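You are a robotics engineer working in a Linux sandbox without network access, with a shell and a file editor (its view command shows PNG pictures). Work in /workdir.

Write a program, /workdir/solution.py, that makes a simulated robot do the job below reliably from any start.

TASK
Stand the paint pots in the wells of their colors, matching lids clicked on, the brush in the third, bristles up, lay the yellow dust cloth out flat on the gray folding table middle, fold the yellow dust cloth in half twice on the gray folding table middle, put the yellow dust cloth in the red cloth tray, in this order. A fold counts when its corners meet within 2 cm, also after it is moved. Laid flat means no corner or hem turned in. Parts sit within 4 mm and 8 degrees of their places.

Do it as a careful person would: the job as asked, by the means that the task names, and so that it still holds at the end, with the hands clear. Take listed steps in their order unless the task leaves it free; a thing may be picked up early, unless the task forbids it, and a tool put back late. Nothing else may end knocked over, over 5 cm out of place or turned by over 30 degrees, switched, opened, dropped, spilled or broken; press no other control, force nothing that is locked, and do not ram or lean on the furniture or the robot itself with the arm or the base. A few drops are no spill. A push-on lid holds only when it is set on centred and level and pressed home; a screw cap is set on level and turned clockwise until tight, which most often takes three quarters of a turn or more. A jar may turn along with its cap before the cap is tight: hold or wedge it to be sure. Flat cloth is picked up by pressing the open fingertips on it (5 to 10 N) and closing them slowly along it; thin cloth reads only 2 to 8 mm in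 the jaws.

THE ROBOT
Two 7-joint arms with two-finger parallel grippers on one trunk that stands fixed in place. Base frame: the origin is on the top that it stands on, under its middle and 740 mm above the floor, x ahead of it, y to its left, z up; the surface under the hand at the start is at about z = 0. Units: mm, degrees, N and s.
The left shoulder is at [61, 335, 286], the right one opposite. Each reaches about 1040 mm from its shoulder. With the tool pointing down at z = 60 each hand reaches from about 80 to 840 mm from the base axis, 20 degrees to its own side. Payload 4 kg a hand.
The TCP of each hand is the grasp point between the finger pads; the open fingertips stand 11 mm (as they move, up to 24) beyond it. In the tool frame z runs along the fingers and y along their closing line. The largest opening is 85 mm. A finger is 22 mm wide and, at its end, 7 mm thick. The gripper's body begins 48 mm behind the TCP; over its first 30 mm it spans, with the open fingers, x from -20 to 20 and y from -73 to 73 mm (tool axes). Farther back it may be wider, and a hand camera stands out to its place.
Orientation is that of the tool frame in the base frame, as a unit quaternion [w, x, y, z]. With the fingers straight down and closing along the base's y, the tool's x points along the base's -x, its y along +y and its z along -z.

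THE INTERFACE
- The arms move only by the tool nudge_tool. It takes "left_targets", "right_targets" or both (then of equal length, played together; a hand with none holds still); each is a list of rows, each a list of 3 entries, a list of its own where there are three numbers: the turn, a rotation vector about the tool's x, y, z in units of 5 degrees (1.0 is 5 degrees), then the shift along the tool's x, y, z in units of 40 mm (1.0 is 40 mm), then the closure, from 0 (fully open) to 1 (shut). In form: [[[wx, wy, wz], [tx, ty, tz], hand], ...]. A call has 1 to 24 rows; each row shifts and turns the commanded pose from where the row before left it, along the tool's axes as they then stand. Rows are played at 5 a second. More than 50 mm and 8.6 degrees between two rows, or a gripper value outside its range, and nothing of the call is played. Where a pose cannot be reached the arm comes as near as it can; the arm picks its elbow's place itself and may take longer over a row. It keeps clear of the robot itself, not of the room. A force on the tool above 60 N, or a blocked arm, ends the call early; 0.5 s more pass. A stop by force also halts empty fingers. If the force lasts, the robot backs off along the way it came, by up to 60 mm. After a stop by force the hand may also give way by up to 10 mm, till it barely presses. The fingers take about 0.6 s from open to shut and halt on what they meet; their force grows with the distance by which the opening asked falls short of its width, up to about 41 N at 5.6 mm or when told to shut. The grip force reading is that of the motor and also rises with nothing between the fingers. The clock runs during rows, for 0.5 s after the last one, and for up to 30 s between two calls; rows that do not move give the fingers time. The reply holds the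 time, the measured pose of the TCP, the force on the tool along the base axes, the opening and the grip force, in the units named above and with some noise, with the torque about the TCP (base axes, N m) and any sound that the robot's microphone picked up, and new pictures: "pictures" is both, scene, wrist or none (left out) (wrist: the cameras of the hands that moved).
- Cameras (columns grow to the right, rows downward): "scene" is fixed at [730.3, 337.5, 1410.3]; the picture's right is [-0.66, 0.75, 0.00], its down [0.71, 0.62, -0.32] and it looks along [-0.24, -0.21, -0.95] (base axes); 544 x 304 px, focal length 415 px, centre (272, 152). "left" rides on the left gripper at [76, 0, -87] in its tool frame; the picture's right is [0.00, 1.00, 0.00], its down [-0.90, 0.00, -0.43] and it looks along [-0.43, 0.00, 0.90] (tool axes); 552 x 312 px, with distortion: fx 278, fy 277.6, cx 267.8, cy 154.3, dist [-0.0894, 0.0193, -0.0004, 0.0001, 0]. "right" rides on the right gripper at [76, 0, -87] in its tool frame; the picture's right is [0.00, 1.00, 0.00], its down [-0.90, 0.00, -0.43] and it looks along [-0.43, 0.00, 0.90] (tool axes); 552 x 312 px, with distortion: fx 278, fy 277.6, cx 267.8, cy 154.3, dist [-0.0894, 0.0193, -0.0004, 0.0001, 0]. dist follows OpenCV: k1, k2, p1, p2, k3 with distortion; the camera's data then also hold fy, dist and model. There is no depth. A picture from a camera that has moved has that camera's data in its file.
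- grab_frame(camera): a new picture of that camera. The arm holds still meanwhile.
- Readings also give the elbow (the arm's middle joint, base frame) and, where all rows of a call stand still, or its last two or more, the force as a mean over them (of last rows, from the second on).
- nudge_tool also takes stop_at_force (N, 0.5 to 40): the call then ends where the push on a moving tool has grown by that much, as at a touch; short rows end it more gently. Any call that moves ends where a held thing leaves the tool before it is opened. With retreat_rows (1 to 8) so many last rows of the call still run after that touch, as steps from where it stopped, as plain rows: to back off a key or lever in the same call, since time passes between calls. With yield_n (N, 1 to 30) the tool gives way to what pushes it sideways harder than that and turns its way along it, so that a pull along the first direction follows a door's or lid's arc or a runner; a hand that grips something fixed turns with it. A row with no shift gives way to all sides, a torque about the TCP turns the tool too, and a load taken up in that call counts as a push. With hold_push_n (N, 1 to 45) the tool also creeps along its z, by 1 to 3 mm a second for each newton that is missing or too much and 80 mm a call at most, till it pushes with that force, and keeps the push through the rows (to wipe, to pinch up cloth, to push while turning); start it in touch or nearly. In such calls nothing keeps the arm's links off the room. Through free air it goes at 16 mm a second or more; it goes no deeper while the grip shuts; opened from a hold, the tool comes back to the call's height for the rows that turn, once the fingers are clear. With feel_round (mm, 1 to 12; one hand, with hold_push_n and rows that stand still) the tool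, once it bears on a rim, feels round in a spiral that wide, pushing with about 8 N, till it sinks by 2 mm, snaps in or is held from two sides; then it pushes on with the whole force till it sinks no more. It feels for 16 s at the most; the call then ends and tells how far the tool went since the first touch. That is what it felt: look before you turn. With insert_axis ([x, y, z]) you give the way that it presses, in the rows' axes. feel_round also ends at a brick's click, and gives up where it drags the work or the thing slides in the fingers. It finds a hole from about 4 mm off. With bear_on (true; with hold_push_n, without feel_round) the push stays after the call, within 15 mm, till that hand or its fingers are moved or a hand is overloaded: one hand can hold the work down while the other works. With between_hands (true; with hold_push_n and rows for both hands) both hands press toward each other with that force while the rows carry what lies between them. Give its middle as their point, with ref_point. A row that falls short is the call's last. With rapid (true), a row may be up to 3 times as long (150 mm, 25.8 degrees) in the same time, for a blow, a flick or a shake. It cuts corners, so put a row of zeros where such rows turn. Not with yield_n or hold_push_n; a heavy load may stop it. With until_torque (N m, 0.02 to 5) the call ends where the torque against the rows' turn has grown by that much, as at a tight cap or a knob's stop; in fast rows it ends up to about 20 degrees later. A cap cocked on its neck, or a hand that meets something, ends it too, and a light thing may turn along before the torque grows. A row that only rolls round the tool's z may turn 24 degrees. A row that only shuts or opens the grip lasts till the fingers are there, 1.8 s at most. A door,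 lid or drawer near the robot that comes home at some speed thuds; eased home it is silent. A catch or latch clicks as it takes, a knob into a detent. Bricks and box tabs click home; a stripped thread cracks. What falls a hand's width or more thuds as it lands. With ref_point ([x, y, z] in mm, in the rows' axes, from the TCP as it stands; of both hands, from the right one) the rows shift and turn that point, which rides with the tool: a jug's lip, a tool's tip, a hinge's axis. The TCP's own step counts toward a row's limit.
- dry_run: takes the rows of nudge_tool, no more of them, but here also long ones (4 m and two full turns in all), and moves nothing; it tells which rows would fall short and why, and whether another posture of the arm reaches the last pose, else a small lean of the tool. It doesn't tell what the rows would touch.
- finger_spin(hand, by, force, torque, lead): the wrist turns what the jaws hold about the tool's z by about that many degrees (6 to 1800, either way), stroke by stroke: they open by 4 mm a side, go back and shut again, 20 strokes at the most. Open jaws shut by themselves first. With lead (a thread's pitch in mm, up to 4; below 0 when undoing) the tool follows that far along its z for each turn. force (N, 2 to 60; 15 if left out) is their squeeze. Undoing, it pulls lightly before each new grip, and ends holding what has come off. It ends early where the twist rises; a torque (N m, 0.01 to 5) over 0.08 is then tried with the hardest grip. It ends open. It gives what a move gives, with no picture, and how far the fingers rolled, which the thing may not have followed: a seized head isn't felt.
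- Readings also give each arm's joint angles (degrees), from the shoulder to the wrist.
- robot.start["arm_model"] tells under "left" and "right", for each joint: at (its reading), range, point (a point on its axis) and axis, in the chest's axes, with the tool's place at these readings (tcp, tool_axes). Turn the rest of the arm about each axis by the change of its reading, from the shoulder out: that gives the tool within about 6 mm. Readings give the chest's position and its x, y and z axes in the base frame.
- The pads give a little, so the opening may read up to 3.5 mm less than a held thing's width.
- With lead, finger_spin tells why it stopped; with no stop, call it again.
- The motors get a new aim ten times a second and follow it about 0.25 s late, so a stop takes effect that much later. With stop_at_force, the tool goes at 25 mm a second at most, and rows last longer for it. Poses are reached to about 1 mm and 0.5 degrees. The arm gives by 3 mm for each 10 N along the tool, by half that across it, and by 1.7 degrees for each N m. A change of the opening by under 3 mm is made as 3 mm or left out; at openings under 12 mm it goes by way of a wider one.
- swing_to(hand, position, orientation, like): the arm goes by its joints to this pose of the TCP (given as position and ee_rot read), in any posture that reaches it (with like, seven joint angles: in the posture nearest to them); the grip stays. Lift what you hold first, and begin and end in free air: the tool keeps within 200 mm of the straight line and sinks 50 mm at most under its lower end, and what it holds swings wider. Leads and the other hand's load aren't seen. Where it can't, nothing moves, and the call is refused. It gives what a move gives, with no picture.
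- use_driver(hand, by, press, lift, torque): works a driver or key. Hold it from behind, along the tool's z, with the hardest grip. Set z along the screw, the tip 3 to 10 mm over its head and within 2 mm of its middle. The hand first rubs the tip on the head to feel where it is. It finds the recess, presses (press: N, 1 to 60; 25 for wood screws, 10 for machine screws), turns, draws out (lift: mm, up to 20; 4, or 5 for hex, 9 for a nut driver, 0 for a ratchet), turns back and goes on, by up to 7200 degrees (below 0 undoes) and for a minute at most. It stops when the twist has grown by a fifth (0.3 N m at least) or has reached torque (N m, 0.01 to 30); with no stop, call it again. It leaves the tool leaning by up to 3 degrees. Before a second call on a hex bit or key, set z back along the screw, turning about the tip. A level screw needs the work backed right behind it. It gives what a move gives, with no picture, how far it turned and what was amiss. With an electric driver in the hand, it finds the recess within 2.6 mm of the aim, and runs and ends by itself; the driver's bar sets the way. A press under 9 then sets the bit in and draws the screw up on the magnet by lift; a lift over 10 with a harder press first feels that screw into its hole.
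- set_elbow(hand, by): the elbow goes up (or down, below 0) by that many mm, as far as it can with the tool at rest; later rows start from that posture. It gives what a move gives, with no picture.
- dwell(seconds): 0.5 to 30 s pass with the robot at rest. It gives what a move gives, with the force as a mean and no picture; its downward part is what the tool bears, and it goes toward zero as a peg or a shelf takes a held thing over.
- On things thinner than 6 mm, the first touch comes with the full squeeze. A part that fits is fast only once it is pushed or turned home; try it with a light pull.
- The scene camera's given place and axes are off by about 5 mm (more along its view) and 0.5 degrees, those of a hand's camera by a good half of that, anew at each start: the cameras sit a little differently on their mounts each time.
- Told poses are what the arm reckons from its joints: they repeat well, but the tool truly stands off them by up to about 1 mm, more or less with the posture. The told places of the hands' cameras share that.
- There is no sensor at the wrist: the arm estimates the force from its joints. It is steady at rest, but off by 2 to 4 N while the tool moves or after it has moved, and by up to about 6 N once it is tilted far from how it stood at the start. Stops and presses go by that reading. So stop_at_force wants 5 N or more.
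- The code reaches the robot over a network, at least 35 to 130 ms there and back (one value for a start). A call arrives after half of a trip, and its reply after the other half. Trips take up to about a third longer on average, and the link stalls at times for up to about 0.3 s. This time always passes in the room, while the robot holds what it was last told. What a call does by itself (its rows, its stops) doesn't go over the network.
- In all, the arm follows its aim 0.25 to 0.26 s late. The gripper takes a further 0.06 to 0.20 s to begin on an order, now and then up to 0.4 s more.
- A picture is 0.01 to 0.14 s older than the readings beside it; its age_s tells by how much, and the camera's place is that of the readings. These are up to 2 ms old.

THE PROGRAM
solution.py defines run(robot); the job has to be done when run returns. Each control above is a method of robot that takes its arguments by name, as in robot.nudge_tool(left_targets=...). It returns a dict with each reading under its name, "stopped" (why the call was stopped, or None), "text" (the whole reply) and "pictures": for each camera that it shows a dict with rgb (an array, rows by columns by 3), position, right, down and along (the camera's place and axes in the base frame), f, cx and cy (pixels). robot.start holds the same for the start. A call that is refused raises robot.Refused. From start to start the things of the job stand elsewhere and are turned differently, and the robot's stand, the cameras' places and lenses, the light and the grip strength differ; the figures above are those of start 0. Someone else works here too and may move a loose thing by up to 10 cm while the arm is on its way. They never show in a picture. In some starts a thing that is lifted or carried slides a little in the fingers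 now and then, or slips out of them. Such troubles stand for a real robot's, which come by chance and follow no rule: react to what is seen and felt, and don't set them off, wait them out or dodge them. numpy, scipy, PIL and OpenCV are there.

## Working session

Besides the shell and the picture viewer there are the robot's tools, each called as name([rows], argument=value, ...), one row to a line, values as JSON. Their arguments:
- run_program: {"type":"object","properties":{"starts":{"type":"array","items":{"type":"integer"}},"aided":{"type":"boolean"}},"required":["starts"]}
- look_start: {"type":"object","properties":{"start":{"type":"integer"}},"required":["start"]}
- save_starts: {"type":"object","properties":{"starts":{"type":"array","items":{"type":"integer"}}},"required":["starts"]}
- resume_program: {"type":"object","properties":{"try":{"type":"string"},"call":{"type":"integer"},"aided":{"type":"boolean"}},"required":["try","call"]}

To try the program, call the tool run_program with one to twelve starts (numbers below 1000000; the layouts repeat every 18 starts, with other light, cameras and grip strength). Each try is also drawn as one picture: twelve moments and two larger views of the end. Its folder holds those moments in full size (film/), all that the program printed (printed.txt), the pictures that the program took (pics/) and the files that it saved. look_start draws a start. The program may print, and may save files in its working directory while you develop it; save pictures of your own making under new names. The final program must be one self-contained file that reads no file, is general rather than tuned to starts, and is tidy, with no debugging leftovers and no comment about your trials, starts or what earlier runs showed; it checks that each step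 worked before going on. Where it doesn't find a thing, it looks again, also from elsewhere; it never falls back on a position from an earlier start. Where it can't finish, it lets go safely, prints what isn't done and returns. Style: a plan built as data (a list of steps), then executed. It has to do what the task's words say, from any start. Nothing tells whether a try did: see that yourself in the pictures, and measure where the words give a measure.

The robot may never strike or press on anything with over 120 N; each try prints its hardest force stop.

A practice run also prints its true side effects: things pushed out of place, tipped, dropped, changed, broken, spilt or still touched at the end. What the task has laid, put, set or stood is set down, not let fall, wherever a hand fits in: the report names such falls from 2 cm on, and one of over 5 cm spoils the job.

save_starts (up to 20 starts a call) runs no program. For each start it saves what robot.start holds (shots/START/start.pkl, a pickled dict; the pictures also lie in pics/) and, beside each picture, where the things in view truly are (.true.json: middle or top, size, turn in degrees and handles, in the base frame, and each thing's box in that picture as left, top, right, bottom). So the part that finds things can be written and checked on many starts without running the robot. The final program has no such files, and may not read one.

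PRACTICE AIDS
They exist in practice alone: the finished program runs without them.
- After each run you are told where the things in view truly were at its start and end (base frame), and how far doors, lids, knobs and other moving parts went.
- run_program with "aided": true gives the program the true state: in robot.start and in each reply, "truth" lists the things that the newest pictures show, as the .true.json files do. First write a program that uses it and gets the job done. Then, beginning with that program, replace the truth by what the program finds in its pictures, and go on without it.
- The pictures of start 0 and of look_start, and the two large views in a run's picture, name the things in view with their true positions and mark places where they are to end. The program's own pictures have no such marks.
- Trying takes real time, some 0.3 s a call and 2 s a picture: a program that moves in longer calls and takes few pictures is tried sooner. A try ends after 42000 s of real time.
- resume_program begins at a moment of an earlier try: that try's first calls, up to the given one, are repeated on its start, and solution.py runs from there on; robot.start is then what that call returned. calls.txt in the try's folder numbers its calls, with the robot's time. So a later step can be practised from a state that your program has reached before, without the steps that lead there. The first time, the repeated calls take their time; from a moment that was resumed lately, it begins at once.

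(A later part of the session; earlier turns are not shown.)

```bash
cd /workdir; cat src/a_core.py src/b_plan.py
```

```text
import contextlib
import dataclasses
import itertools
import math

import cv2
import numpy as np
from scipy import ndimage, optimize
from scipy.spatial.transform import Rotation

FULL_OPEN = 85.0
CAMERA_TILT = 25.5
CAMERA_PLACE = np.array([76.0, 0.0, -87.0])
WRIST_TO_TCP = 309.5
GIVE = 0.3                      # mm that the arm gives along the tool for each newton


class Trouble(Exception):
    """A step cannot go on as planned."""


# ---------------------------------------------------------------- geometry
# A hand's pose is seven numbers: x, y, z of the TCP, the heading of the tool's x (the camera's side),
# the lean of the fingers toward the base's x and y, in degrees, and the opening.

def unit(v):
    v = np.asarray(v, float)
    return v / max(np.linalg.norm(v), 1e-9)


def apart(a, b):
    return float(np.linalg.norm(np.asarray(a)[:2] - np.asarray(b)[:2]))


def heading(degrees):
    return np.array([math.cos(math.radians(degrees)), math.sin(math.radians(degrees))])


def bearing(v):
    return math.degrees(math.atan2(v[1], v[0]))


def wrap(degrees, period=360.0):
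    return (degrees + period / 2) % period - period / 2


def across(v):
    return np.array([-v[1], v[0]])


def spun(v, degrees):
    """Vectors in the plane, turned anticlockwise."""
    c, s = heading(degrees)
    return np.asarray(v, float) @ np.array([[c, s], [-s, c]])


def pose(xy, z, yaw, lean=(0.0, 0.0), opening=FULL_OPEN):
    return np.array([xy[0], xy[1], z, yaw, lean[0], lean[1], opening], float)


def axes_of(p):
    """The tool's axes, as columns, for one pose or an array of poses."""
    flat = np.radians(np.reshape(p, (-1, 7))[:, 3:6])
    zero = np.zeros(len(flat))
    c, s = np.cos(flat[:, 0]), np.sin(flat[:, 0])
    upright = np.stack([c, s, zero, s, -c, zero, zero, zero, zero - 1], 1).reshape(-1, 3, 3)
    lean = Rotation.from_rotvec(np.c_[flat[:, 2], -flat[:, 1], zero]).as_matrix()
    return (lean @ upright).reshape(np.shape(p)[:-1] + (3, 3))


def pose_of(position, axes, near_yaw, opening):
    z = axes[:, 2]
    lean = unit(z[:2]) * math.degrees(math.acos(np.clip(-z[2], -1, 1)))
    upright = Rotation.from_rotvec([-lean[1], lean[0], 0.0], degrees=True).as_matrix() @ axes
    return pose(position, position[2], near_yaw + wrap(bearing(upright[:, 0]) - near_yaw), lean, opening)


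def moved(p, dxy=(0.0, 0.0), dz=0.0, opening=None):
    p = p + np.array([dxy[0], dxy[1], dz, 0, 0, 0, 0.0])
    if opening is not None:
        p[6] = opening
    return p


def tip_reach(opening):
    """How far the fingertips stand beyond the TCP at this opening."""
    return 24.0 - 0.935 * (56.94 - np.sqrt(57.15 ** 2 - (opening / 2 - 4.9) ** 2))


def tip_pose(xy, z, yaw, lean=(0.0, 0.0), opening=0.0):
    """The pose that puts the middle between the fingertips at this place."""
    return by_tips(pose(xy, z, yaw, lean, opening))


def by_tips(poses):
    """Poses given by the place of the fingertips, as poses of the TCP."""
    poses = np.array(poses)
    poses[..., :3] -= axes_of(poses)[..., 2] * tip_reach(poses[..., 6, None])
    return poses


def tip_of(p):
    return p[:3] + axes_of(p)[:, 2] * tip_reach(p[6])


def view_pose(xy, height, yaw, tilt=CAMERA_TILT, opening=FULL_OPEN):
    """The pose whose camera looks at this place from this height: straight down at the full tilt."""
    p = pose(np.asarray(xy)[:2] + heading(yaw) * height * math.tan(math.radians(CAMERA_TILT - tilt)),
             height, yaw, heading(yaw) * tilt, opening)
    p[:3] -= axes_of(p) @ CAMERA_PLACE
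    return p


def rows_between(a, b, step=45.0, angle=8.0):
    d = b - a
    tilt, lean = math.hypot(d[4], d[5]), max(math.hypot(a[4], a[5]), math.hypot(b[4], b[5]))
    return max(np.linalg.norm(d[:3]) / step, math.hypot(abs(d[3]) + tilt * lean / 120, tilt) / angle)


# ---------------------------------------------------------------- the arms

class Kinematics:
    """An arm's joints, worked for many postures at once."""

    def __init__(self, model, chest, chest_axes, sign):
        frame = np.array(chest_axes, float).T
        self.sign = sign
        self.rest = np.radians(model["at"])
        self.limits = np.array(model["range"], float)
        self.points = np.array(model["point"]) @ frame.T + chest
        self.axes = np.array([unit(a) for a in model["axis"]]) @ frame.T
        self.skews = np.array([np.cross(np.eye(3), a) for a in self.axes])
        self.tcp = frame @ model["tcp"] + chest
        self.tool = Rotation.from_matrix(frame @ np.array(model["tool_axes"]).T).as_matrix()
        self.foot, self.shoulder = self.points[0], self.points[1]
        self.upper = np.linalg.norm(self.points[3] - self.points[1])
        self.fore = np.linalg.norm(self.points[5] - self.points[3])

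    def forward(self, q):
        """For each posture: the TCP, the tool's axes, and each joint's point and axis."""
        rot, shift = np.tile(np.eye(3), (len(q), 1, 1)), np.zeros((len(q), 3))
        points, axes = np.empty((len(q), 7, 3)), np.empty((len(q), 7, 3))
        for i, skew in enumerate(self.skews):
            points[:, i], axes[:, i] = rot @ self.points[i] + shift, rot @ self.axes[i]
            angle = (q[:, i] - self.rest[i])[:, None, None]
            rot = rot @ (np.eye(3) + np.sin(angle) * skew + (1 - np.cos(angle)) * (skew @ skew))
            shift = points[:, i] - rot @ self.points[i]
        return rot @ self.tcp + shift, rot @ self.tool, points, axes

    def follow(self, q, poses, rounds=3):
        """The postures that the least joint motion reaches, their joints' points, and the misses in mm."""
        goal, q = axes_of(poses), q.copy()
        for left in range(rounds, -1, -1):
            tcp, tool, points, axes = self.forward(q)
            twist = np.cross(tool, goal, axis=1).sum(2) / 2
            miss = np.c_[poses[:, :3] - tcp, 200 * twist]
            size = np.linalg.norm(miss, axis=1)
            if not left or size.max() < 1:
                return q, points, size
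            jac = np.concatenate([np.cross(axes, tcp[:, None] - points), 200 * axes], 2)
            miss *= np.minimum(1, 120 / np.maximum(size, 1e-6))[:, None]
            q += (jac @ np.linalg.solve(jac.transpose(0, 2, 1) @ jac + 60 * np.eye(6), miss[..., None]))[..., 0]

    def upright(self, poses):
        """The postures with the elbow up that reach these poses."""
        z = axes_of(poses)[:, :, 2]
        arm = poses[:, :3] - WRIST_TO_TCP * z - self.shoulder
        span = np.clip(np.linalg.norm(arm, axis=1), abs(self.upper - self.fore) + 1, self.upper + self.fore - 1)
        azimuth = np.arctan2(arm[:, 1], arm[:, 0])
        lift = np.arctan2(np.hypot(arm[:, 0], arm[:, 1]), arm[:, 2]) - np.arccos(
            (self.upper ** 2 + span ** 2 - self.fore ** 2) / (2 * self.upper * span))
        bend = np.arccos((span ** 2 - self.upper ** 2 - self.fore ** 2) / (2 * self.upper * self.fore))
        pitch = np.arctan2(z[:, 0] * np.cos(azimuth) + z[:, 1] * np.sin(azimuth), z[:, 2]) % (2 * np.pi)
        roll = -self.sign * (np.radians(poses[:, 3]) - azimuth)
        q = np.c_[-self.sign * azimuth, lift, 0 * lift, bend, 0 * lift, pitch - lift - bend, roll]
        return self.follow(q, poses, 12)[0]


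class Hand:
    """One arm: its model, its newest readings and the pose that it was last told."""

    def __init__(self, side, start):
        self.side = side
        self.sign = 1 if side == "left" else -1
        self.model = Kinematics(start["arm_model"][side], np.array(start["chest position"]), start["chest axes"],
                                self.sign)
        self.read(start)
        self.aim = moved(self.pose, opening=FULL_OPEN)

    def read(self, reply):
        def get(name):
            return np.array(reply[f"{self.side}_{name}"], float)

        w, x, y, z = get("ee_rot")
        self.joints = np.radians(get("joint angles"))
        self.force = get("wrist_force")
        self.opening = float(get("gripper_width"))
        rolled = self.joints.copy()
        rolled[[4, 6]] = 0
        axes = self.model.forward(rolled[None])[3][0]
        yaw = wrap(bearing(axes[5]) - 90) - self.sign * math.degrees(
            self.joints[6] + self.joints[4] * math.cos(self.joints[5]))
        self.pose = pose_of(get("position"), Rotation.from_quat([x, y, z, w]).as_matrix(), yaw, self.opening)

    def outward(self, xy):
        """The heading from the shoulder to this place: the middle of the wrist's range there."""
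        return bearing(np.asarray(xy)[:2] - self.model.shoulder[:2])

    def yaws(self, xy, yaw, period=180.0):
        """The headings, whole periods from this one, that lie in the wrist's range at this place."""
        middle = self.outward(xy)
        first = middle + wrap(yaw - middle, period)
        count = int(180 / period) + 1
        return [first + k * period for k in range(-count, count + 1) if abs(first + k * period - middle) < 165]


class Path:
    """Rows for one hand or both, gathered before they are played."""

    def __init__(self, *hands):
        self.hands = hands
        self.rows = {hand: [hand.aim] for hand in hands}

    def ends(self):
        return [self.rows[hand][-1] for hand in self.hands]

    def to(self, *goals, speed=220.0, rows=1):
        """Straight on to one pose for each hand, at most at this speed in mm/s."""
        count = max([rows] + [math.ceil(rows_between(a, b, speed / 5) - 1e-6) for a, b in zip(self.ends(), goals)])
        for hand, start, goal in zip(self.hands, self.ends(), goals):
            self.rows[hand] += [start + (goal - start) * i / count for i in range(1, count + 1)]
        return self

    def through(self, keys, speed=220.0):
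        """On through a list of poses for each hand, without halting at them."""
        keys = np.array([np.vstack([start, way]) for start, way in zip(self.ends(), keys)])
        legs = [max(rows_between(a, b, speed / 5) for a, b in zip(keys[:, i], keys[:, i + 1])) + 1e-6
                for i in range(keys.shape[1] - 1)]
        marks = np.r_[0, np.cumsum(legs)]
        times = np.linspace(0, marks[-1], math.ceil(marks[-1]) + 1)[1:]
        for hand, way in zip(self.hands, keys):
            self.rows[hand] += list(np.array([np.interp(times, marks, column) for column in way.T]).T)
        return self

    def up(self, dz, **how):
        return self.to(*[moved(p, dz=dz) for p in self.ends()], **how)

    def grip(self, opening, rows=1):
        return self.to(*[moved(p, opening=opening) for p in self.ends()], rows=rows)

    def wait(self, rows):
        return self.to(*self.ends(), rows=rows)


# ---------------------------------------------------------------- rehearsing a motion

FORBIDDEN = 100.0               # the cost from which a way is not gone
SAFE_HEIGHT = 130.0             # fingertips this high pass over all that stands on the table

# Balls that cover the hand, in the tool's axes: x, y when shut, y gained for each mm of opening, z, radius.
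FINGER_BALLS = np.array([(x, s * y, s * 0.5, z, r) for s in (-1, 1) for x, y, z, r in (
    (-6, 3, -5, 5), (6, 3, -5, 5), (-5, 5, -18, 7), (5, 5, -18, 7), (0, 9, -32, 11), (0, 16, -48, 15))])
PALM_BALLS = np.array([(0, -41, -0.14, -68, 22), (0, 41, 0.14, -68, 22), (0, 0, 0, -75, 28), (0, 0, 0, -115, 44),
                       (0, 0, 0, -160, 46), (0, 0, 0, -210, 46), (0, 0, 0, -260, 48), (0, 0, 0, -310, 54),
                       (78, 0, 0, -97, 33), (45, 0, 0, -120, 30)])
HAND_BALLS = np.vstack([FINGER_BALLS, PALM_BALLS])
COLUMN_HEIGHTS = np.arange(30.0, 300, 50)
BALL_RADII = np.r_[HAND_BALLS[:, 4], [48.0] * 4, [54.0] * 6, [52.0] * len(COLUMN_HEIGHTS)]
OUTER = slice(0, len(HAND_BALLS))
COARSE = np.r_[4, 10, len(FINGER_BALLS):len(BALL_RADII)]
COARSE_RADII = BALL_RADII[COARSE] + np.r_[18, 18, [0] * (len(COARSE) - 2)]
# The robot's own middle: its foot, the plate on it, the mast and the head.
TRUNK_BALLS = np.array([(0, 0, 15, 54), (45, 0, 98, 36), (0, 0, 98, 40), (-50, 0, 98, 40), (-100, 0, 98, 45)]
                       + [(-0.27 * z, 0, 100 + z, 32) for z in range(40, 800, 45)] + [(-220, 0, 950, 130)], float)


def hand_balls(poses):
    opening = poses[..., 6, None]
    z = HAND_BALLS[:, 3] + (np.arange(len(HAND_BALLS)) < len(FINGER_BALLS)) * tip_reach(opening)
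    local = np.stack([HAND_BALLS[:, 0] + 0 * z, HAND_BALLS[:, 1] + HAND_BALLS[:, 2] * opening, z], -1)
    return poses[..., None, :3] + local @ np.swapaxes(axes_of(poses), -1, -2)


def arm_balls(model, poses, points):
    shoulder, elbow, wrist = (points[..., i, None, :] for i in (1, 3, 5))
    column = np.c_[np.tile(model.foot[:2], (len(COLUMN_HEIGHTS), 1)), COLUMN_HEIGHTS]
    return np.concatenate([hand_balls(poses),
                           wrist + (elbow - wrist) * np.linspace(0.2, 0.8, 4)[:, None],
                           elbow + (shoulder - elbow) * np.linspace(0, 0.85, 6)[:, None],
                           np.broadcast_to(column, poses.shape[:-1] + column.shape)], -2)


def gap_between(a, a_radii, b, b_radii):
    """The least gap between two sets of balls, over all leading axes."""
    square = (a ** 2).sum(-1)[..., :, None] + (b ** 2).sum(-1)[..., None, :] - 2 * a @ np.swapaxes(b, -1, -2)
    return (np.sqrt(np.maximum(square, 0)) - a_radii[:, None] - b_radii).min((-1, -2))


def block(a, b, radius, height):
    """Something that stands on the table: a line in the plane, a radius round it, and its height."""
    return np.array([a[0], a[1], b[0], b[1], radius, height], float)


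def table_top(left_edge):
    return block((-1e4, left_edge - 1e5), (1e4, left_edge - 1e5), 1e5, 0)


def plan_gap(xy, blocks):
    """How far each point lies from each block's outline, seen from above."""
    start, line = blocks[:, :2], blocks[:, 2:4] - blocks[:, :2]
    offset = np.asarray(xy)[..., None, :2] - start
    along = np.clip((offset * line).sum(-1) / np.maximum((line ** 2).sum(-1), 1e-9), 0, 1)
    return np.linalg.norm(offset - along[..., None] * line, axis=-1) - blocks[:, 4]


def block_gap(balls, radii, blocks):
    if not len(blocks):
        return np.full(balls.shape[:-2], 1e3)
    blocks = np.array(blocks)
    side, above = plan_gap(balls, blocks), balls[..., 2, None] - blocks[:, 5]
    gap = np.hypot(np.maximum(side, 0), np.maximum(above, 0)) + np.minimum(np.maximum(side, above), 0)
    return (gap - radii[:, None]).min((-1, -2))


def squeeze(margin, hard, easy):
    """A cost that is nothing with an easy margin, 1 at the hard limit and forbidding beyond it."""
    short = np.maximum(easy - margin, 0) / (easy - hard)
    return np.where(margin < hard, FORBIDDEN * short, short ** 2)


LEANS = np.array([[(x, y) for y in range(-40, 41, 8)] for x in range(-32, 33, 8)], float)


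def lean_strains(hand, tips, leans):
    """How hard it comes to the arm to have its fingertips at each place with each of that place's leans."""
    angle = np.radians(np.linalg.norm(leans, axis=-1, keepdims=True))
    back = np.concatenate([-np.radians(leans) * np.sinc(angle / np.pi), np.cos(angle)], -1)
    arm = tips[:, None, None] + back * (WRIST_TO_TCP + 24) - hand.model.shoulder
    span, aside = np.linalg.norm(arm, axis=-1), np.linalg.norm(arm[..., :2], axis=-1)
    trunk = gap_between(tips[:, None, None, None] + back[..., None, :] * np.array([[110.0], [220.0], [330.0]]),
                        np.full(3, 52.0), TRUNK_BALLS[:9, :3], TRUNK_BALLS[:9, 3])
    return sum((np.maximum(short, 0) / scale) ** 2 for short, scale in (
        (280 - span, 14), (span - 695, 14), (190 - aside, 40), (35 - trunk, 12), (angle[..., 0] - 0.72, 0.03)))


def easy_leans(tips, wishes):
    """For each hand and place of its fingertips, a lean near the wished one that keeps the arm at ease.

    Hands that are near each other splay apart, and lean alike along the line between them."""
    first, last = (tips[hand][:, :2] for hand in (list(tips)[0], list(tips)[-1]))
    span = np.linalg.norm(last - first, axis=1)[:, None, None, None]
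    line = np.where(span > 1, (last - first)[:, None, None] / np.maximum(span, 1), [1.0, 0.0])
    grid = LEANS[..., :1] * line + LEANS[..., 1:] * line[..., ::-1] * [-1, 1]
    costs, splays = {}, {}
    for hand, side in zip(tips, (1, -1)):
        splays[hand] = line * side * np.clip((160 - span) / 6, 0, 12) * (span > 1)
        costs[hand] = lean_strains(hand, tips[hand], grid + splays[hand]) \
            + ((grid - wishes[:, None, None]) ** 2).sum(-1) / 15 ** 2
    shared = sum(cost.min(2, keepdims=True) for cost in costs.values())
    leans = {}
    for hand, cost in costs.items():
        cost = np.where(span[..., 0] < 200, cost - cost.min(2, keepdims=True) + shared, cost)
        weight = np.exp(-4 * (cost - cost.min((1, 2), keepdims=True)))[..., None]
        leans[hand] = (weight * grid).sum((1, 2)) / weight.sum((1, 2)) + splays[hand][:, 0, 0]
    return leans


class Rehearsal:
    """Ways that one hand might go, each a list of key poses, tried on the arm's model."""

    def __init__(self, hand, ways, blocks, from_here=False, steps=3, leaving=False):
        self.ways = np.array(ways)
        model = hand.model
        share = np.arange(1, steps + 1)[:, None] / steps
        legs = self.ways[:, :-1, None] + np.diff(self.ways, axis=1)[:, :, None] * share
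        poses = np.concatenate([self.ways[:, :1], legs.reshape(len(ways), -1, 7)], 1)
        q = np.tile(hand.joints, (len(ways), 1)) if from_here else model.upright(poses[:, 0])
        joints, points, misses = [], [], []
        poses = poses[:, int(leaving):]
        for i in range(poses.shape[1]):
            q, at, miss = model.follow(q, poses[:, i], 6)
            joints.append(q), points.append(at), misses.append(miss)
        self.joints = np.degrees(np.stack(joints, 1))
        balls = arm_balls(model, poses, np.stack(points, 1))
        self.balls = balls[:, :, COARSE]
        room = np.minimum(self.joints - model.limits[:, 0], model.limits[:, 1] - self.joints).min(1)
        own = len(BALL_RADII) - len(COLUMN_HEIGHTS) - 1
        self.parts = {
            "reach": squeeze(-np.max(misses, 0), -6.0, -2.0),
            "joints": squeeze(room, np.array([8, 8, 8, 2.5, 8, 3, 7]), np.array([40, 30, 60, 14, 50, 15, 35])).sum(1),
            "trunk": squeeze(gap_between(self.balls, COARSE_RADII, TRUNK_BALLS[:, :3], TRUNK_BALLS[:, 3]).min(1), 8, 35),
            "column": squeeze(gap_between(balls[:, :, OUTER], BALL_RADII[OUTER], balls[:, :, own:],
                                          BALL_RADII[own:]).min(1), 15, 45),
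            "things": 3 * squeeze(block_gap(balls[:, :, OUTER], BALL_RADII[OUTER], blocks[1:]).min(1), 1.5, 14),
            "table": squeeze(block_gap(balls[:, :, len(FINGER_BALLS):own], BALL_RADII[len(FINGER_BALLS):own],
                                       blocks[:1]).min(1), 6, 20)}
        self.cost = sum(self.parts.values())

    def clear_of(self, balls):
        return squeeze(gap_between(self.balls, COARSE_RADII, balls, COARSE_RADII).min(1), 10, 45)


class Body:
    """The robot's controls."""

    def __init__(self, robot):
        self.robot = robot
        self.left, self.right = self.hands = [Hand(side, robot.start) for side in ("left", "right")]
        self.reply = robot.start
        self.heard = ""
        self.table = table_top(1e4)
        self.things = lambda: []

    def blocks(self):
        """The table's top and then all that stands on it."""
        return [self.table] + self.things()

    def other(self, hand):
        return self.right if hand is self.left else self.left

    def take(self, reply):
        self.reply = reply
        self.heard += reply["text"]
        for hand in self.hands:
            hand.read(reply)
        return reply["stopped"]

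    @staticmethod
    def row(a, b):
        axes = axes_of(a)
        spin = Rotation.from_matrix(axes.T @ axes_of(b)).as_rotvec(degrees=True) / 5
        return [spin.tolist(), (axes.T @ (b[:3] - a[:3]) / 40).tolist(), float(np.clip(1 - b[6] / FULL_OPEN, 0, 1))]

    def play(self, path, **options):
        """Plays a path; tells why it stopped early, or None."""
        count = len(path.rows[path.hands[0]]) - 1
        for first in range(0, count, 24):
            rows = {hand: path.rows[hand][first:first + 25] for hand in path.hands}
            targets = {hand.side + "_targets": [self.row(a, b) for a, b in zip(poses, poses[1:])]
                       for hand, poses in rows.items()}
            stopped = self.take(self.robot.nudge_tool(**targets, **options))
            for hand, poses in rows.items():
                hand.aim = poses[-1]
                if stopped or "hold_push_n" in options or rows_between(hand.aim, hand.pose, 1.6, 1.0) > 1:
                    down = axes_of(hand.pose)[:, 2]
                    load = -float(hand.force @ down)
                    hand.aim = moved(hand.pose, opening=hand.aim[6])
                    hand.aim[:3] += down * GIVE * (load if load > 4 and not stopped else 0)
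            if stopped:
                return stopped
        return None

    def standing(self, hand):
        """The balls that cover an arm where it is."""
        return arm_balls(hand.model, hand.pose[None], hand.model.forward(hand.joints[None])[2])[0, COARSE]

    def rate(self, ways, from_here=False, blocks=None):
        """The cost of each way. Where both hands have ways, those of the same number are gone together."""
        blocks = self.blocks() if blocks is None else blocks
        trials = [Rehearsal(hand, some, blocks, from_here) for hand, some in ways.items()]
        return sum(trial.cost for trial in trials) + (2 * trials[0].clear_of(trials[1].balls) if trials[1:] else 0)

    def polish(self, ways, stiffness, rounds=5, count=36):
        """Searches at random for leans that make these ways easier; the fingertips keep their places.

        For each key, the stiffness is the cost of ten degrees; the first key keeps its lean. Gives the cost and the ways."""
        random = np.random.default_rng(0)
        tips = {hand: np.array([np.r_[tip_of(p), p[3:]] for p in way]) for hand, way in ways.items()}
        places = np.linspace(0, 4, len(stiffness))[:, None]
        blend = np.maximum(0, 1 - abs(places - np.arange(1, 5)))
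        blend[1:, 0] = np.maximum(blend[1:, 0], places[1:, 0] < 1)
        best, spread = np.zeros((len(ways), 4, 2)), 9.0
        for _ in range(rounds):
            shape = (count,) + best.shape
            draws = best + spread * (random.normal(size=shape) * 0.6 + random.normal(size=(count, 1, 4, 2)) * 0.7) \
                * (random.random((count, 1, 4, 1)) < 0.7)
            draws[0] = best
            offsets = np.zeros((count, len(ways), len(stiffness), 7))
            offsets[..., 4:6] = blend @ draws
            tried = {hand: by_tips(keys + offsets[:, i]) for i, (hand, keys) in enumerate(tips.items())}
            costs = self.rate(tried) + ((offsets / 10) ** 2).sum((1, 3)) @ stiffness
            i = np.argmin(costs)
            best, spread = draws[i], spread * (0.9 if costs[i] > FORBIDDEN else 0.6)
        return float(costs[i]), {hand: keys[i] for hand, keys in tried.items()}

    def swing(self, hand, goal):
        """Goes by the joints to this pose, with the elbow up; tells what hindered it, or None."""
        x, y, z, w = Rotation.from_matrix(axes_of(goal)).as_quat()
        like = np.degrees(hand.model.upright(goal[None])[0])
        try:
            stopped = self.take(self.robot.swing_to(hand=hand.side, position=goal[:3].tolist(),
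                                                    orientation=[w, x, y, z], like=like.tolist()))
        except self.robot.Refused as refusal:
            return str(refusal)
        hand.aim = moved(hand.pose, opening=hand.aim[6])
        return stopped

    def right_elbow(self, hand):
        """Brings an elbow that has drifted sideways back up."""
        if abs(math.degrees(hand.joints[2])) > 22:
            with contextlib.suppress(self.robot.Refused):
                self.take(self.robot.set_elbow(hand=hand.side, by=150))

    def rest_pose(self, hand):
        return pose((350, 430), 260, 0, opening=hand.aim[6]) if hand is self.left else \
            pose((290, -270), 260, 20, opening=hand.aim[6])

    def routes(self, hand, goal):
        """Ways of five keys from where the hand is to the goal: at once, early or late, over the top or by the side."""
        start, rest = hand.aim, self.rest_pose(hand)
        quarters = [start + (goal - start) * i / 4 for i in range(5)]
        bow = np.outer([0, 0.8, 1, 0.8, 0], np.eye(7)[2] * 90)
        out = np.outer([0, 0.8, 1, 0.8, 0], np.r_[heading(hand.outward(quarters[2])) * 110, np.zeros(5)])
        rest[3] = quarters[2][3]
        ways = np.array([quarters, quarters + bow, quarters + out, quarters + out + bow,
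                         [start, quarters[2], goal, goal, goal], [start, start, start, quarters[2], goal],
                         [start, rest, rest, rest, goal], [start, rest, goal, goal, goal]])
        lengths = [sum(rows_between(a, b) for a, b in zip(way, way[1:])) for way in ways]
        return ways, np.array(lengths) / 25 + [0, 0.1, 0.1, 0.2, 0.3, 0.3, 0.3, 0.3]

    def best_route(self, goals):
        """The best routes of the left and the right hand to their goals, and their cost."""
        routes = [self.routes(hand, goals[hand]) for hand in self.hands]
        trials = [Rehearsal(hand, ways, self.blocks(), True, leaving=True) for hand, (ways, _) in zip(self.hands, routes)]
        left, right = (trial.cost + (trial.joints[:, -1, 2] / 60) ** 2 + extra for trial, (_, extra) in zip(trials, routes))
        gaps = gap_between(trials[0].balls[:, None], COARSE_RADII, trials[1].balls[None], COARSE_RADII)
        total = left[:, None] + right + 2 * squeeze(gaps[:, :, 1:].min(2), 8, 45)
        i, j = np.unravel_index(np.argmin(total), total.shape)
        return (routes[0][0][i], routes[1][0][j]), float(total[i, j])

    def travel(self, goals):
        """Takes the hands through free air to these poses; a hand with no goal gives way if it must."""
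        low = [hand for hand in goals if tip_of(hand.aim)[2] < SAFE_HEIGHT - 25 and apart(hand.aim, goals[hand]) > 40]
        if low:
            self.play(Path(*low).to(*[moved(hand.aim, dz=SAFE_HEIGHT - tip_of(hand.aim)[2]) for hand in low]))
        ways, cost = self.best_route({hand: goals.get(hand, hand.aim) for hand in self.hands})
        if len(goals) == 1 and cost > 2:
            aside = self.best_route({hand: goals.get(hand, self.rest_pose(hand)) for hand in self.hands})
            ways, cost = min((ways, cost), (aside[0], aside[1] + 0.5), key=lambda choice: choice[1])
        if cost < FORBIDDEN:
            moving = {hand: way for hand, way in zip(self.hands, ways) if hand in goals or np.ptp(way, axis=0).any()}
            stopped = self.play(Path(*moving).through(moving.values()))
        else:
            stopped = self.swing_round(goals)
        if stopped:
            raise Trouble(f"the way is barred: {stopped}")
        for hand in goals:
            self.right_elbow(hand)

    def swing_round(self, goals):
        """Reaches the goals by the joints and by way of the rest poses, where no straight route serves."""
        for hand in sorted(self.hands, key=lambda hand: -hand.sign * hand.aim[1]):
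            if rows_between(hand.aim, self.rest_pose(hand)) > 0.5:
                self.swing(hand, self.rest_pose(hand))
        ways, cost = self.best_route({hand: goals.get(hand, hand.aim) for hand in self.hands})
        if cost < FORBIDDEN:
            return self.play(Path(*self.hands).through(ways))
        for hand, goal in goals.items():
            stopped = self.swing(hand, moved(goal, dz=max(0.0, SAFE_HEIGHT + 30 - tip_of(goal)[2])))
            if stopped:
                return stopped
        return self.play(Path(*goals).to(*goals.values()))
```

```bash
cd /workdir; cat src/c_sight.py src/d_things.py
```

```text
# ---------------------------------------------------------------- pictures
# A colour is three logarithms, taken against the table's own gray: brightness, red over green, blue over green.

PALETTE = {name: (np.array(mean), np.array(spread)) for name, (mean, spread) in {
    "table": ((-0.05, 0.0, 0.0), (0.4, 0.04, 0.04)),
    "white": ((0.2, 0.02, -0.02), (0.4, 0.06, 0.06)),
    "green": ((-0.35, -0.26, -0.22), (0.5, 0.09, 0.1)),
    "cream": ((0.25, 0.08, -0.15), (0.4, 0.05, 0.06)),
    "wood": ((-0.68, 0.31, -0.21), (0.35, 0.1, 0.09)),
    "handle": ((-0.15, 0.26, -0.48), (0.4, 0.09, 0.15)),
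    "bristles": ((-0.85, 0.18, -0.18), (0.4, 0.07, 0.08)),
    "red": ((-0.6, 0.98, -0.25), (0.6, 0.28, 0.2)),
    "yellow": ((-0.4, 0.24, -1.3), (1.0, 0.12, 0.38))}.items()}


def likeness(colours, name):
    mean, spread = PALETTE[name]
    return np.exp(-0.25 * ((((colours - mean) / spread) ** 2).sum(-1)) ** 1.5 / 2)


def sample(image, pixels):
    """The picture's values at these columns and rows."""
    count = pixels.size // 2
    table = np.resize(np.float32(pixels), (count // 256 + 1, 256, 2))
    values = cv2.remap(image, table, None, cv2.INTER_LINEAR, borderMode=cv2.BORDER_CONSTANT)
    return values.reshape((-1,) + image.shape[2:])[:count].reshape(pixels.shape[:-1] + image.shape[2:])


class View:
    """A picture of a hand's camera. The mount is how the camera is truly turned (degrees) and shifted."""

    def __init__(self, picture, opening, mount, gray):
        self.told_place = np.array(picture["position"], float)
        self.told_axes = Rotation.from_matrix(np.array([picture[axis] for axis in ("right", "down", "along")]).T).as_matrix()
        self.focal = np.array([picture["f"], picture.get("fy", picture["f"])])
        self.centre = np.array([picture["cx"], picture["cy"]])
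        self.dist = np.array(picture.get("dist", np.zeros(5)), float)
        self.rgb = cv2.GaussianBlur(picture["rgb"].astype(np.float32), (0, 0), 0.7)
        self.mount(mount)
        self.balance(gray)
        self.clear = self.past_fingers(opening)

    def mount(self, mount):
        self.axes = self.told_axes @ Rotation.from_rotvec(mount[:3], degrees=True).as_matrix()
        self.place = self.told_place + self.told_axes @ mount[3:]

    def balance(self, gray):
        self.light = self.rgb / np.float32(gray)
        logs = np.log(self.light + 0.02)
        self.colours = np.dstack([logs[..., 1], logs[..., 0] - logs[..., 1], logs[..., 2] - logs[..., 1]])

    def past_fingers(self, opening):
        """1 where neither the picture's border nor the camera's own hand is in the way."""
        clear = np.zeros(self.rgb.shape[:2], np.uint8)
        clear[2:-2, 2:-2] = 1
        tip, half = tip_reach(opening), opening / 2
        c, s = heading(CAMERA_TILT)
        boxes = (((14, half - 2.5, half + 11, tip + 3), (14, half - 2.5, half + 11, tip - 40)),
                 ((15, half + 4, half + 17, tip - 9), (17, half + 2, half + 22, tip - 42)),
                 ((19, half + 1, half + 23, tip - 42), (23, 0, half / 2 + 50, -70)))
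        for side, box in itertools.product((-1, 1), boxes):
            points = np.array([(sign * x, side * y, z) for x, *ys, z in box for y in ys for sign in (-1, 1)])
            local = (points - CAMERA_PLACE) @ np.array([[0, 1, 0], [-c, 0, -s], [-s, 0, c]]).T
            cv2.fillConvexPoly(clear, cv2.convexHull(self.lens(local, 3.0).round().astype(np.int32)), 0)
        return clear.astype(np.float32)

    def lens(self, local, widest=1.7):
        k1, k2, p1, p2, k3 = self.dist
        flat = local[..., :2] / np.maximum(local[..., 2:], 1.0)
        x, y = flat[..., 0], flat[..., 1]
        r2 = np.minimum(x * x + y * y, widest)
        gain = 1 + r2 * (k1 + r2 * (k2 + r2 * k3))
        bent = np.stack([x * gain + 2 * p1 * x * y + p2 * (r2 + 2 * x * x),
                         y * gain + 2 * p2 * x * y + p1 * (r2 + 2 * y * y)], -1)
        return np.clip(bent * self.focal + self.centre, -3000, 3000)

    def pixels(self, points):
        return self.lens((points - self.place) @ self.axes)

    def at(self, points):
        """The colours at these places, and whether they are in sight."""
        pixels = self.pixels(points)
        return sample(self.colours, pixels), sample(self.clear, pixels) > 0.99

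    def plan(self, z, centre, reach, step):
        """The picture laid onto a level plane: the grid's places, their colours, and whether they are in sight."""
        line = np.arange(-reach, reach + step / 2, step)
        grid = np.stack(np.meshgrid(centre[0] + line, centre[1] + line, [z], indexing="ij"), -1)[:, :, 0]
        return grid[..., :2], *self.at(grid)

    def edges(self, points, inward, names, reach):
        """Looks for edges across an outline. Gives each point's pixel, the way across, and the edge strengths along it.

        An edge counts as far as the colour that is named lies on its inward side."""
        pixels = self.pixels(points)
        normals = self.pixels(points + inward[:, 0]) - pixels
        tangents = self.pixels(points + inward[:, 1]) - pixels
        tangents /= np.maximum(np.linalg.norm(tangents, axis=1, keepdims=True), 1e-9)
        square = tangents[:, ::-1] * [-1, 1]
        normals = square * np.sign((square * normals).sum(1, keepdims=True))
        line = pixels[:, None] + normals[:, None] * np.arange(-reach - 1, reach + 3.1, 0.5)[:, None]
        light = sum(sample(self.light, line + tangents[:, None] * aside) for aside in (-1.5, 0, 1.5)) / 3
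        step = light[:, 4:-4] - light[:, :-8]
        shade = step.mean(-1, keepdims=True)
        strength = np.sqrt(shade[..., 0] ** 2 + 4 * ((step - shade) ** 2).sum(-1))
        inside, clear = sample(self.colours, line[:, 7:-1]), sample(self.clear, line)
        for name in set(names) - {None}:
            named = np.array([other == name for other in names])
            strength[named] *= ndimage.maximum_filter1d(likeness(inside[named], name), 7, axis=1) ** 0.5
            if name == "white":
                strength[named] *= shade[named, :, 0] > 0
        return pixels, normals, strength * (clear[:, :-8] * clear[:, 8:] > 0.99)


class Outline:
    """Points on a thing's edges, each with a step inward and a step along the edge, and the colour inside."""

    def __init__(self):
        self.points, self.steps, self.names = np.zeros((0, 3)), np.zeros((0, 2, 3)), []

    def add(self, points, inward, along, name):
        points = np.reshape(points, (-1, 3))
        steps = np.stack([np.broadcast_to(step, points.shape) for step in (inward, along)], 1)
        self.points, self.steps = np.vstack([self.points, points]), np.vstack([self.steps, steps])
        self.names += [name] * len(points)
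        return self

    def arc(self, centre, radius, name, side, degrees=(0, 360), count=40):
        """The named colour lies outside (side is 1), inside (-1), above (2) or below (-2)."""
        angles = np.radians(degrees[0] + (np.arange(count) + 0.5) / count * (degrees[1] - degrees[0]))
        out = np.c_[np.cos(angles), np.sin(angles), 0 * angles]
        return self.add(centre + out * radius, out * side if abs(side) == 1 else (0, 0, side / 2),
                        np.cross((0, 0, 1), out), name)

    def line(self, a, b, inward, name, count):
        return self.add(np.linspace(a, b, count + 2)[1:-1], inward, unit(np.subtract(b, a)), name)

    def placed(self, place):
        """The points and steps for a place: x, y, z, and a turn as a rotation vector in degrees."""
        turn = Rotation.from_rotvec(place[3:], degrees=True).as_matrix().T
        return self.points @ turn + place[:3], self.steps @ turn


def find_edges(view, outline, place, reach):
    """The nearest good edge for each point of the outline: its pixel, the way across it, and its weight."""
    pixels, normals, strength = view.edges(*outline.placed(place), outline.names, reach)
    offsets = np.linspace(-reach, reach, strength.shape[1])
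    best = np.argmax(np.minimum(strength, 0.3 + strength / 8) * np.exp(-(offsets / reach) ** 2), 1)
    rows, inner = np.arange(len(best)), np.clip(best, 2, len(offsets) - 3)
    inner = np.clip(inner + np.argmax([strength[rows, inner + k] for k in (-1, 0, 1)], 0) - 1, 1, len(offsets) - 2)
    before, peak, after = (strength[rows, inner + k] for k in (-1, 0, 1))
    shift = np.clip((after - before) / np.maximum(2 * (2 * peak - before - after), 1e-6), -1, 1)
    weight = np.clip((peak - 0.04) / 0.1, 0, 1) * (peak >= np.maximum(before, after))
    return pixels + normals * (offsets[inner] + shift / 2)[:, None], normals, weight


def fit_outline(view, outline, place, moves, reaches=(6, 3, 2)):
    """Moves an outline onto the picture's edges. Each row of moves is a likely change of its place.

    Gives the new place and the share of the points in sight that found an edge."""
    amounts = np.zeros(len(moves))
    for reach in reaches:
        found, normals, weight = find_edges(view, outline, place + amounts @ moves, reach)

        def misses(trial):
            return ((view.pixels(outline.placed(place + trial @ moves)[0]) - found) * normals).sum(1)

        for _ in range(3):
            miss = misses(amounts)
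            slopes = np.array([(misses(amounts + step) - miss) / 0.01 for step in np.eye(len(moves)) * 0.01])
            pull = slopes * weight / (1 + (miss / (reach / 4)) ** 2)
            amounts = amounts - np.linalg.solve(pull @ slopes.T + np.eye(len(moves)), pull @ miss + amounts)
    best = place + amounts @ moves
    seen = view.at(outline.placed(best)[0])[1]
    return best, float((weight * (abs(misses(amounts)) < 1.0)).sum() / max(seen.sum(), len(seen) / 3))


def search_outline(view, outline, places, reach=1.5):
    """These places, with those first at which the outline meets the most edges."""
    return sorted(places, key=lambda place: -np.minimum(
        view.edges(*outline.placed(place), outline.names, reach)[2].max(1), 0.25).sum())


# ---------------------------------------------------------------- finding the things that keep their shape

SLIDES = np.array([[3.0, 0, 0, 0, 0, 0], [0, 3.0, 0, 0, 0, 0]])
SLIDES_AND_TURN = np.vstack([SLIDES, [0, 0, 0, 0, 0, 3.0]])


def level(xy, z=0.0, yaw=0.0):
    return np.array([xy[0], xy[1], z, 0, 0, yaw], float)


def rectangle(centre, course, length, width):
    return np.asarray(centre) + spun(np.array([[1, 1], [1, -1], [-1, -1], [-1, 1]]) * [length / 2, width / 2], course)


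def blobs(mask, least):
    """The connected parts of a mask that have at least so many cells, the largest first."""
    count, labels, stats, _ = cv2.connectedComponentsWithStats(mask.astype(np.uint8))
    return [labels == i for i in sorted(range(1, count), key=lambda i: -stats[i, 4]) if stats[i, 4] >= least]


def disc(radius):
    return cv2.getStructuringElement(cv2.MORPH_ELLIPSE, (2 * radius + 1,) * 2)


def opened(mask, radius):
    return cv2.morphologyEx(mask.astype(np.uint8), cv2.MORPH_OPEN, disc(radius)) > 0


def closed(mask, radius):
    return cv2.morphologyEx(mask.astype(np.uint8), cv2.MORPH_CLOSE, disc(radius)) > 0


def box_round(points):
    """The least rectangle round these points: its centre, the heading of its long side, its length and width."""
    centre, (a, b), angle = cv2.minAreaRect(np.float32(points))
    return np.array(centre), angle + 90 * (a < b), max(a, b), min(a, b)


class Box:
    """A thing with a rectangular outline that lies on the table; its yaw is the heading of its long side."""
    COLOUR, LENGTH, WIDTH, TOP = None, 0.0, 0.0, 0.0

    def __init__(self):
        self.xy, self.yaw = None, 0.0

    @property
    def place(self):
        return level(self.xy, 0, self.yaw)

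    def outline(self, view, place):
        outline, corners = Outline(), rectangle((0, 0), 0, self.LENGTH, self.WIDTH)
        camera = spun(view.place[:2] - place[:2], -place[5])
        for a, b in zip(corners, np.roll(corners, -1, 0)):
            out = unit(across(b - a))
            z = 0.0 if (camera - a) @ out > 0 else self.TOP
            outline.line(np.r_[a, z], np.r_[b, z], np.r_[-out, 0], self.COLOUR, int(apart(a, b) / 7))
        return outline

    def guesses(self, view, near, reach):
        """Places at which something of its colour and size lies."""
        grid, colours, seen = view.plan(self.TOP, near, reach, 3.0)
        coloured = opened((likeness(colours, self.COLOUR) > 0.4) & seen, 1)
        for blob in blobs(closed(coloured, 3), self.LENGTH * self.WIDTH / 60)[:3]:
            centre, course, length, width = box_round(grid[blob])
            for turn, (long, wide) in itertools.product((0, 180), ((length, width), (width, length))):
                if 0.55 < long / self.LENGTH < 1.3 and 0.65 < wide / self.WIDTH < 1 + 45 / self.WIDTH:
                    yaw = course + turn + 90 * (long < wide)
                    for u, v in itertools.product((0, -0.5, 0.5), repeat=2):
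                        yield level(centre + spun((u * (long - self.LENGTH), v * (wide - self.WIDTH)), yaw), 0, yaw)

    def find(self, view, near=None, reach=260):
        """Follows it from where it was, else seeks it by its colour; tells whether it was seen."""
        def fit(place):
            return fit_outline(view, self.outline(view, place), place, SLIDES_AND_TURN, (8, 4, 2))

        place, share = fit(self.place) if self.xy is not None else (None, 0.0)
        if share < 0.55:
            guesses = list(self.guesses(view, self.xy if near is None else near, reach))
            if guesses:
                guesses = search_outline(view, self.outline(view, guesses[0]), guesses, 4)
                place, share = max((place, share), *map(fit, guesses[:3]), key=lambda found: found[1])
        if share > 0.35:
            self.xy, self.yaw = place[:2], wrap(place[5])
        return share > 0.35


class Tray(Box):
    name = "tray"
    COLOUR, LENGTH, WIDTH, TOP = "red", 225.0, 195.0, 30.0
    INSIDE, FLOOR = np.array([214.0, 184.0]), 4.0

    @property
    def blocks(self):
        corners = rectangle(self.xy, self.yaw, self.LENGTH - 5, self.WIDTH - 5)
        return [block(a, b, 3, self.TOP) for a, b in zip(corners, np.roll(corners, 1, 0))]


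class Holder(Box):
    """The block with the three wells; its yaw is the heading from the brush's well to the others."""
    name = "pot holder"
    COLOUR, LENGTH, WIDTH, TOP = "wood", 186.0, 80.0, 22.0
    FLOOR = 5.0
    WELLS = {"handle": ((-65.0, -8.0), 12.0), "green": ((-5.0, -8.0), 23.0), "cream": ((61.0, -8.0), 23.0)}

    def well(self, colour):
        return self.xy + spun(self.WELLS[colour][0], self.yaw)

    @property
    def blocks(self):
        return [block(self.xy + spun((-73, v), self.yaw), self.xy + spun((73, v), self.yaw), 24, self.TOP)
                for v in (-20, 20)]

    def outline(self, view, place):
        outline = super().outline(view, place)
        for colour, (middle, radius) in self.WELLS.items():
            outline.arc(np.r_[middle, self.TOP], radius, "wood", 1, count=30)
            label = rectangle((middle[0], 28), 0, 50, 18)
            for a, b in zip(label, np.roll(label, -1, 0)) if colour != "handle" else ():
                outline.line(np.r_[a, self.TOP], np.r_[b, self.TOP], np.r_[unit(across(b - a)), 0], "wood",
                             int(apart(a, b) / 6))
        return outline

    def calibrate(self, views):
        """How the camera truly sits on the hand, from pictures of the holder from several sides; and the miss in mm."""
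        records = []
        for view in views:
            if self.find(view):
                outline = self.outline(view, self.place)
                place, _ = fit_outline(view, outline, self.place, np.diag([3.0, 3, 4, 1, 1, 1]), (4, 2))
                records.append((view, outline, *find_edges(view, outline, place, 2)))
        spreads = np.r_[[0.3] * 3, [2.5] * 3, [50.0] * 3, 0.5, [0.4, 0.4, 0.4, 0.05, 0.05, 0.05] * len(records)]

        def misses(trial):
            values, parts = trial * spreads, []
            for i, (view, outline, found, normals, weight) in enumerate(records):
                view.mount(values[:6])
                place = self.place + level(values[6:8], values[9], values[8]) + values[10 + 6 * i:16 + 6 * i]
                miss = ((view.pixels(outline.placed(place)[0]) - found) * normals).sum(1)
                parts.append(np.arcsinh(miss / 0.3) * weight * 0.4)
            return np.concatenate([trial, *parts])

        best = optimize.least_squares(misses, np.zeros(len(spreads)), max_nfev=12).x * spreads
        return best[:6], float(abs(best[10:]).max()) if len(records) > 2 else math.inf


class Part:
    """A round thing that stands on its end. Its place is that of the middle of its underside."""
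    WIDTH, HEIGHT, GRIP, SQUEEZE = 0.0, 0.0, 0.0, 4.5       # the fingertips take it GRIP above its underside
    RINGS, WALLS, PATCHES, LEAST_MATCH = (), (), (), 0.6

    def __init__(self, name, colour):
        self.name, self.colour = name, colour
        self.xy, self.foot = None, 0.0

    @property
    def place(self):
        return level(self.xy, self.foot)

    @property
    def blocks(self):
        return [block(self.xy, self.xy, self.WIDTH / 2, self.foot + self.HEIGHT)]

    def outline(self, view, place, hidden=0.0):
        """Its edges above some height. A ring shows on its near side, on its far side, or all round."""
        camera = Rotation.from_rotvec(place[3:], degrees=True).inv().apply(view.place - place[:3])
        facing, outline = bearing(camera), Outline()
        half = math.degrees(math.acos(min(1.0, self.WIDTH / 2 / np.linalg.norm(camera[:2]))))
        spans = {"near": (-0.8 * half, 0.8 * half), "far": (half, 360 - half), "all": (0, 360)}
        for z, radius, shows, name, side in self.RINGS:
            count = int(np.ptp(spans[shows]) * math.sqrt(radius) / 34)
            if z >= hidden and count:
                outline.arc((0, 0, z), radius, name or self.colour, side, np.add(spans[shows], facing), count)
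        for (low, high, name), side in itertools.product(self.WALLS, (-half, half)):
            out = np.r_[heading(facing + side), 0]
            if half > 40 and low[0] >= hidden:
                outline.line(out * low[1] + (0, 0, low[0]), out * high[1] + (0, 0, high[0]), -out, name or self.colour,
                             int((high[0] - low[0]) / 5))
        return outline

    def fit(self, view, place, moves=SLIDES, hidden=0.0, search=(3, 3)):
        """Its place near this one and the share of its edges that show; sought up to so many likely changes away."""
        def refine(start):
            start, _ = fit_outline(view, self.outline(view, start, hidden), start, moves, (5,))
            return fit_outline(view, self.outline(view, start, hidden), start, moves, (3, 2))

        found = refine(place)
        if found[1] < 0.8:
            steps = itertools.product(*[np.arange(-reach, reach + 0.1, 0.6) for reach in search])
            starts = [place + np.array(step) @ moves[:2] for step in steps]
            starts = search_outline(view, self.outline(view, place, hidden), starts, 2)
            found = max(found, *map(refine, starts[:3]), key=lambda result: result[1])
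        return found

    def match(self, view, places, foot=0.0):
        """How well its colours show, were it to stand at each of these places; and the share of it that is in sight."""
        toward = view.place[:2] - places
        distance = np.linalg.norm(toward, axis=1, keepdims=True) + 1e-6
        toward, slant = (toward / distance)[:, None], distance[:, 0] / (view.place[2] - foot)
        score, weights, sight = 0.0, 1e-6, []
        for z, radius, degrees, name, weight, upright in self.PATCHES:
            angles = np.radians(np.linspace(*degrees, 7))[:, None]
            xy = places[:, None] + radius * (toward * np.cos(angles) + toward[..., ::-1] * [-1, 1] * np.sin(angles))
            colours, seen = view.at(np.dstack([xy, np.full(xy.shape[:2], foot + z)]))
            share = weight * (np.clip(slant * 3, 0, 1) if upright else 1)
            score = score + share * (likeness(colours, name or self.colour) * seen).sum(1) / np.maximum(seen.sum(1), 1)
            weights = weights + np.maximum(share, 0)
            sight.append(seen.mean(1))
        return score / weights, np.mean(sight, 0)


class Pot(Part):
    WIDTH, HEIGHT, GRIP = 44.0, 50.0, 24.0
    RINGS = ((50, 21.7, "far", "white", -1), (50, 19.8, "all", "white", 1), (38, 22.2, "near", None, -2),
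             (12.3, 22.2, "near", None, 2), (1, 22.0, "near", "white", 2))
    WALLS = (((13, 22.2), (37, 22.2), None),)
    PATCHES = ((50, 5, (-150, 150), None, 0.5, False), (50, 14, (-80, 80), None, 1, False),
               (25, 22, (-50, 50), None, 1.5, True), (46, 21.5, (-60, 60), "white", 1, False),
               (46, 21.5, (-60, 60), None, -1, False), (50, 21, (80, 280), "white", 0.5, False),
               (50, 27, (95, 265), None, -1, False), (0, 28, (-85, 85), None, -1, False))


class Lid(Part):
    WIDTH, HEIGHT, GRIP, SQUEEZE = 51.0, 13.0, 2.5, 7.0
    DEPTH, LEAST_MATCH = 8.0, 0.72
    RINGS = ((13, 25.3, "far", None, -1), (0, 25.3, "near", None, 2))
    PATCHES = ((13, 8, (-150, 150), None, 1, False), (13, 16, (-154, 154), None, 1, False),
               (13, 22, (-77, 77), None, 1, False), (13, 22, (103, 257), None, 1, False),
               (13, 30, (95, 265), None, -1, False), (0, 31, (-85, 85), None, -1, False))


class Brush(Part):
    WIDTH, HEIGHT, GRIP, SQUEEZE = 20.0, 92.0, 40.0, 5.0
    RINGS = ((0, 10.4, "near", "handle", 2), (53, 9.7, "near", "handle", -2), (70.5, 9.0, "near", "bristles", 2),
             (92, 10.3, "far", "bristles", -1))
    WALLS = (((4, 10.8), (30, 10.8), "handle"), ((30, 10.8), (52, 9.7), "handle"), ((71, 8.8), (91, 10.3), "bristles"))
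    PATCHES = ((92, 3, (-150, 150), "bristles", 1, False), (92, 7, (-150, 150), "bristles", 1, False),
               (14, 10, (-40, 40), "handle", 1, True), (38, 10, (-40, 40), "handle", 1, True),
               (92, 16, (80, 280), "bristles", -1, False), (0, 17, (-100, 100), "bristles", -0.5, False),
               (0, 17, (-100, 100), "handle", -0.5, False))


def sightings(part, views, grid, foot):
    """The places on a grid at which a part shows best in these pictures, each with its score."""
    total, count = np.zeros(len(grid)), np.zeros(len(grid))
    z, _, _, name, *_ = part.PATCHES[0]
    likely = np.zeros(len(grid), bool)
    for view, offset in itertools.product(views, ((0, 0), (12, 0), (-12, 0))):
        colours, seen = view.at(np.c_[grid + offset, np.full(len(grid), foot + z)])
        likely |= (likeness(colours, name or part.colour) > 0.3) & seen
    for view in views if likely.any() else ():
        score, sight = part.match(view, grid[likely], foot)
        total[likely] += score * (sight > 0.75)
        count[likely] += sight > 0.75
    scores, found = total / np.maximum(count, 1), []
    while scores.max() > 0.15 and len(found) < 3:
        best = np.argmax(scores)
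        found.append((float(scores[best]), grid[best]))
        scores[np.linalg.norm(grid - grid[best], axis=1) < 45] = 0
    return found


def table_edge(views, axis, stretch):
    """Where the table ends toward the base's x (axis 0) or y (1), seen along this stretch of the other axis."""
    depth, side = np.arange(380.0, 900, 2), np.linspace(*stretch, 60)
    points = np.zeros((len(side), len(depth), 3))
    points[..., axis], points[..., 1 - axis] = depth, side[:, None]
    steps, counts = 0.0, 0.0
    for view in views:
        colours, seen = view.at(points)
        gray = likeness(ndimage.uniform_filter1d(colours, 5, axis=0), "table")
        inner, outer = (ndimage.uniform_filter1d(gray, 9, axis=1, origin=origin) for origin in (4, -4))
        sharp = np.minimum(np.linalg.norm(np.roll(colours, 1, 1) - np.roll(colours, -1, 1), axis=2), 0.4)
        seen = ndimage.minimum_filter1d(seen, 19, axis=1)
        steps, counts = steps + ((inner - outer + 2 * sharp) * seen).sum(0), counts + seen.sum(0)
    scores = steps / (counts + 8)
    return depth[np.argmax(scores)] if scores.max() > 0.6 else None
```

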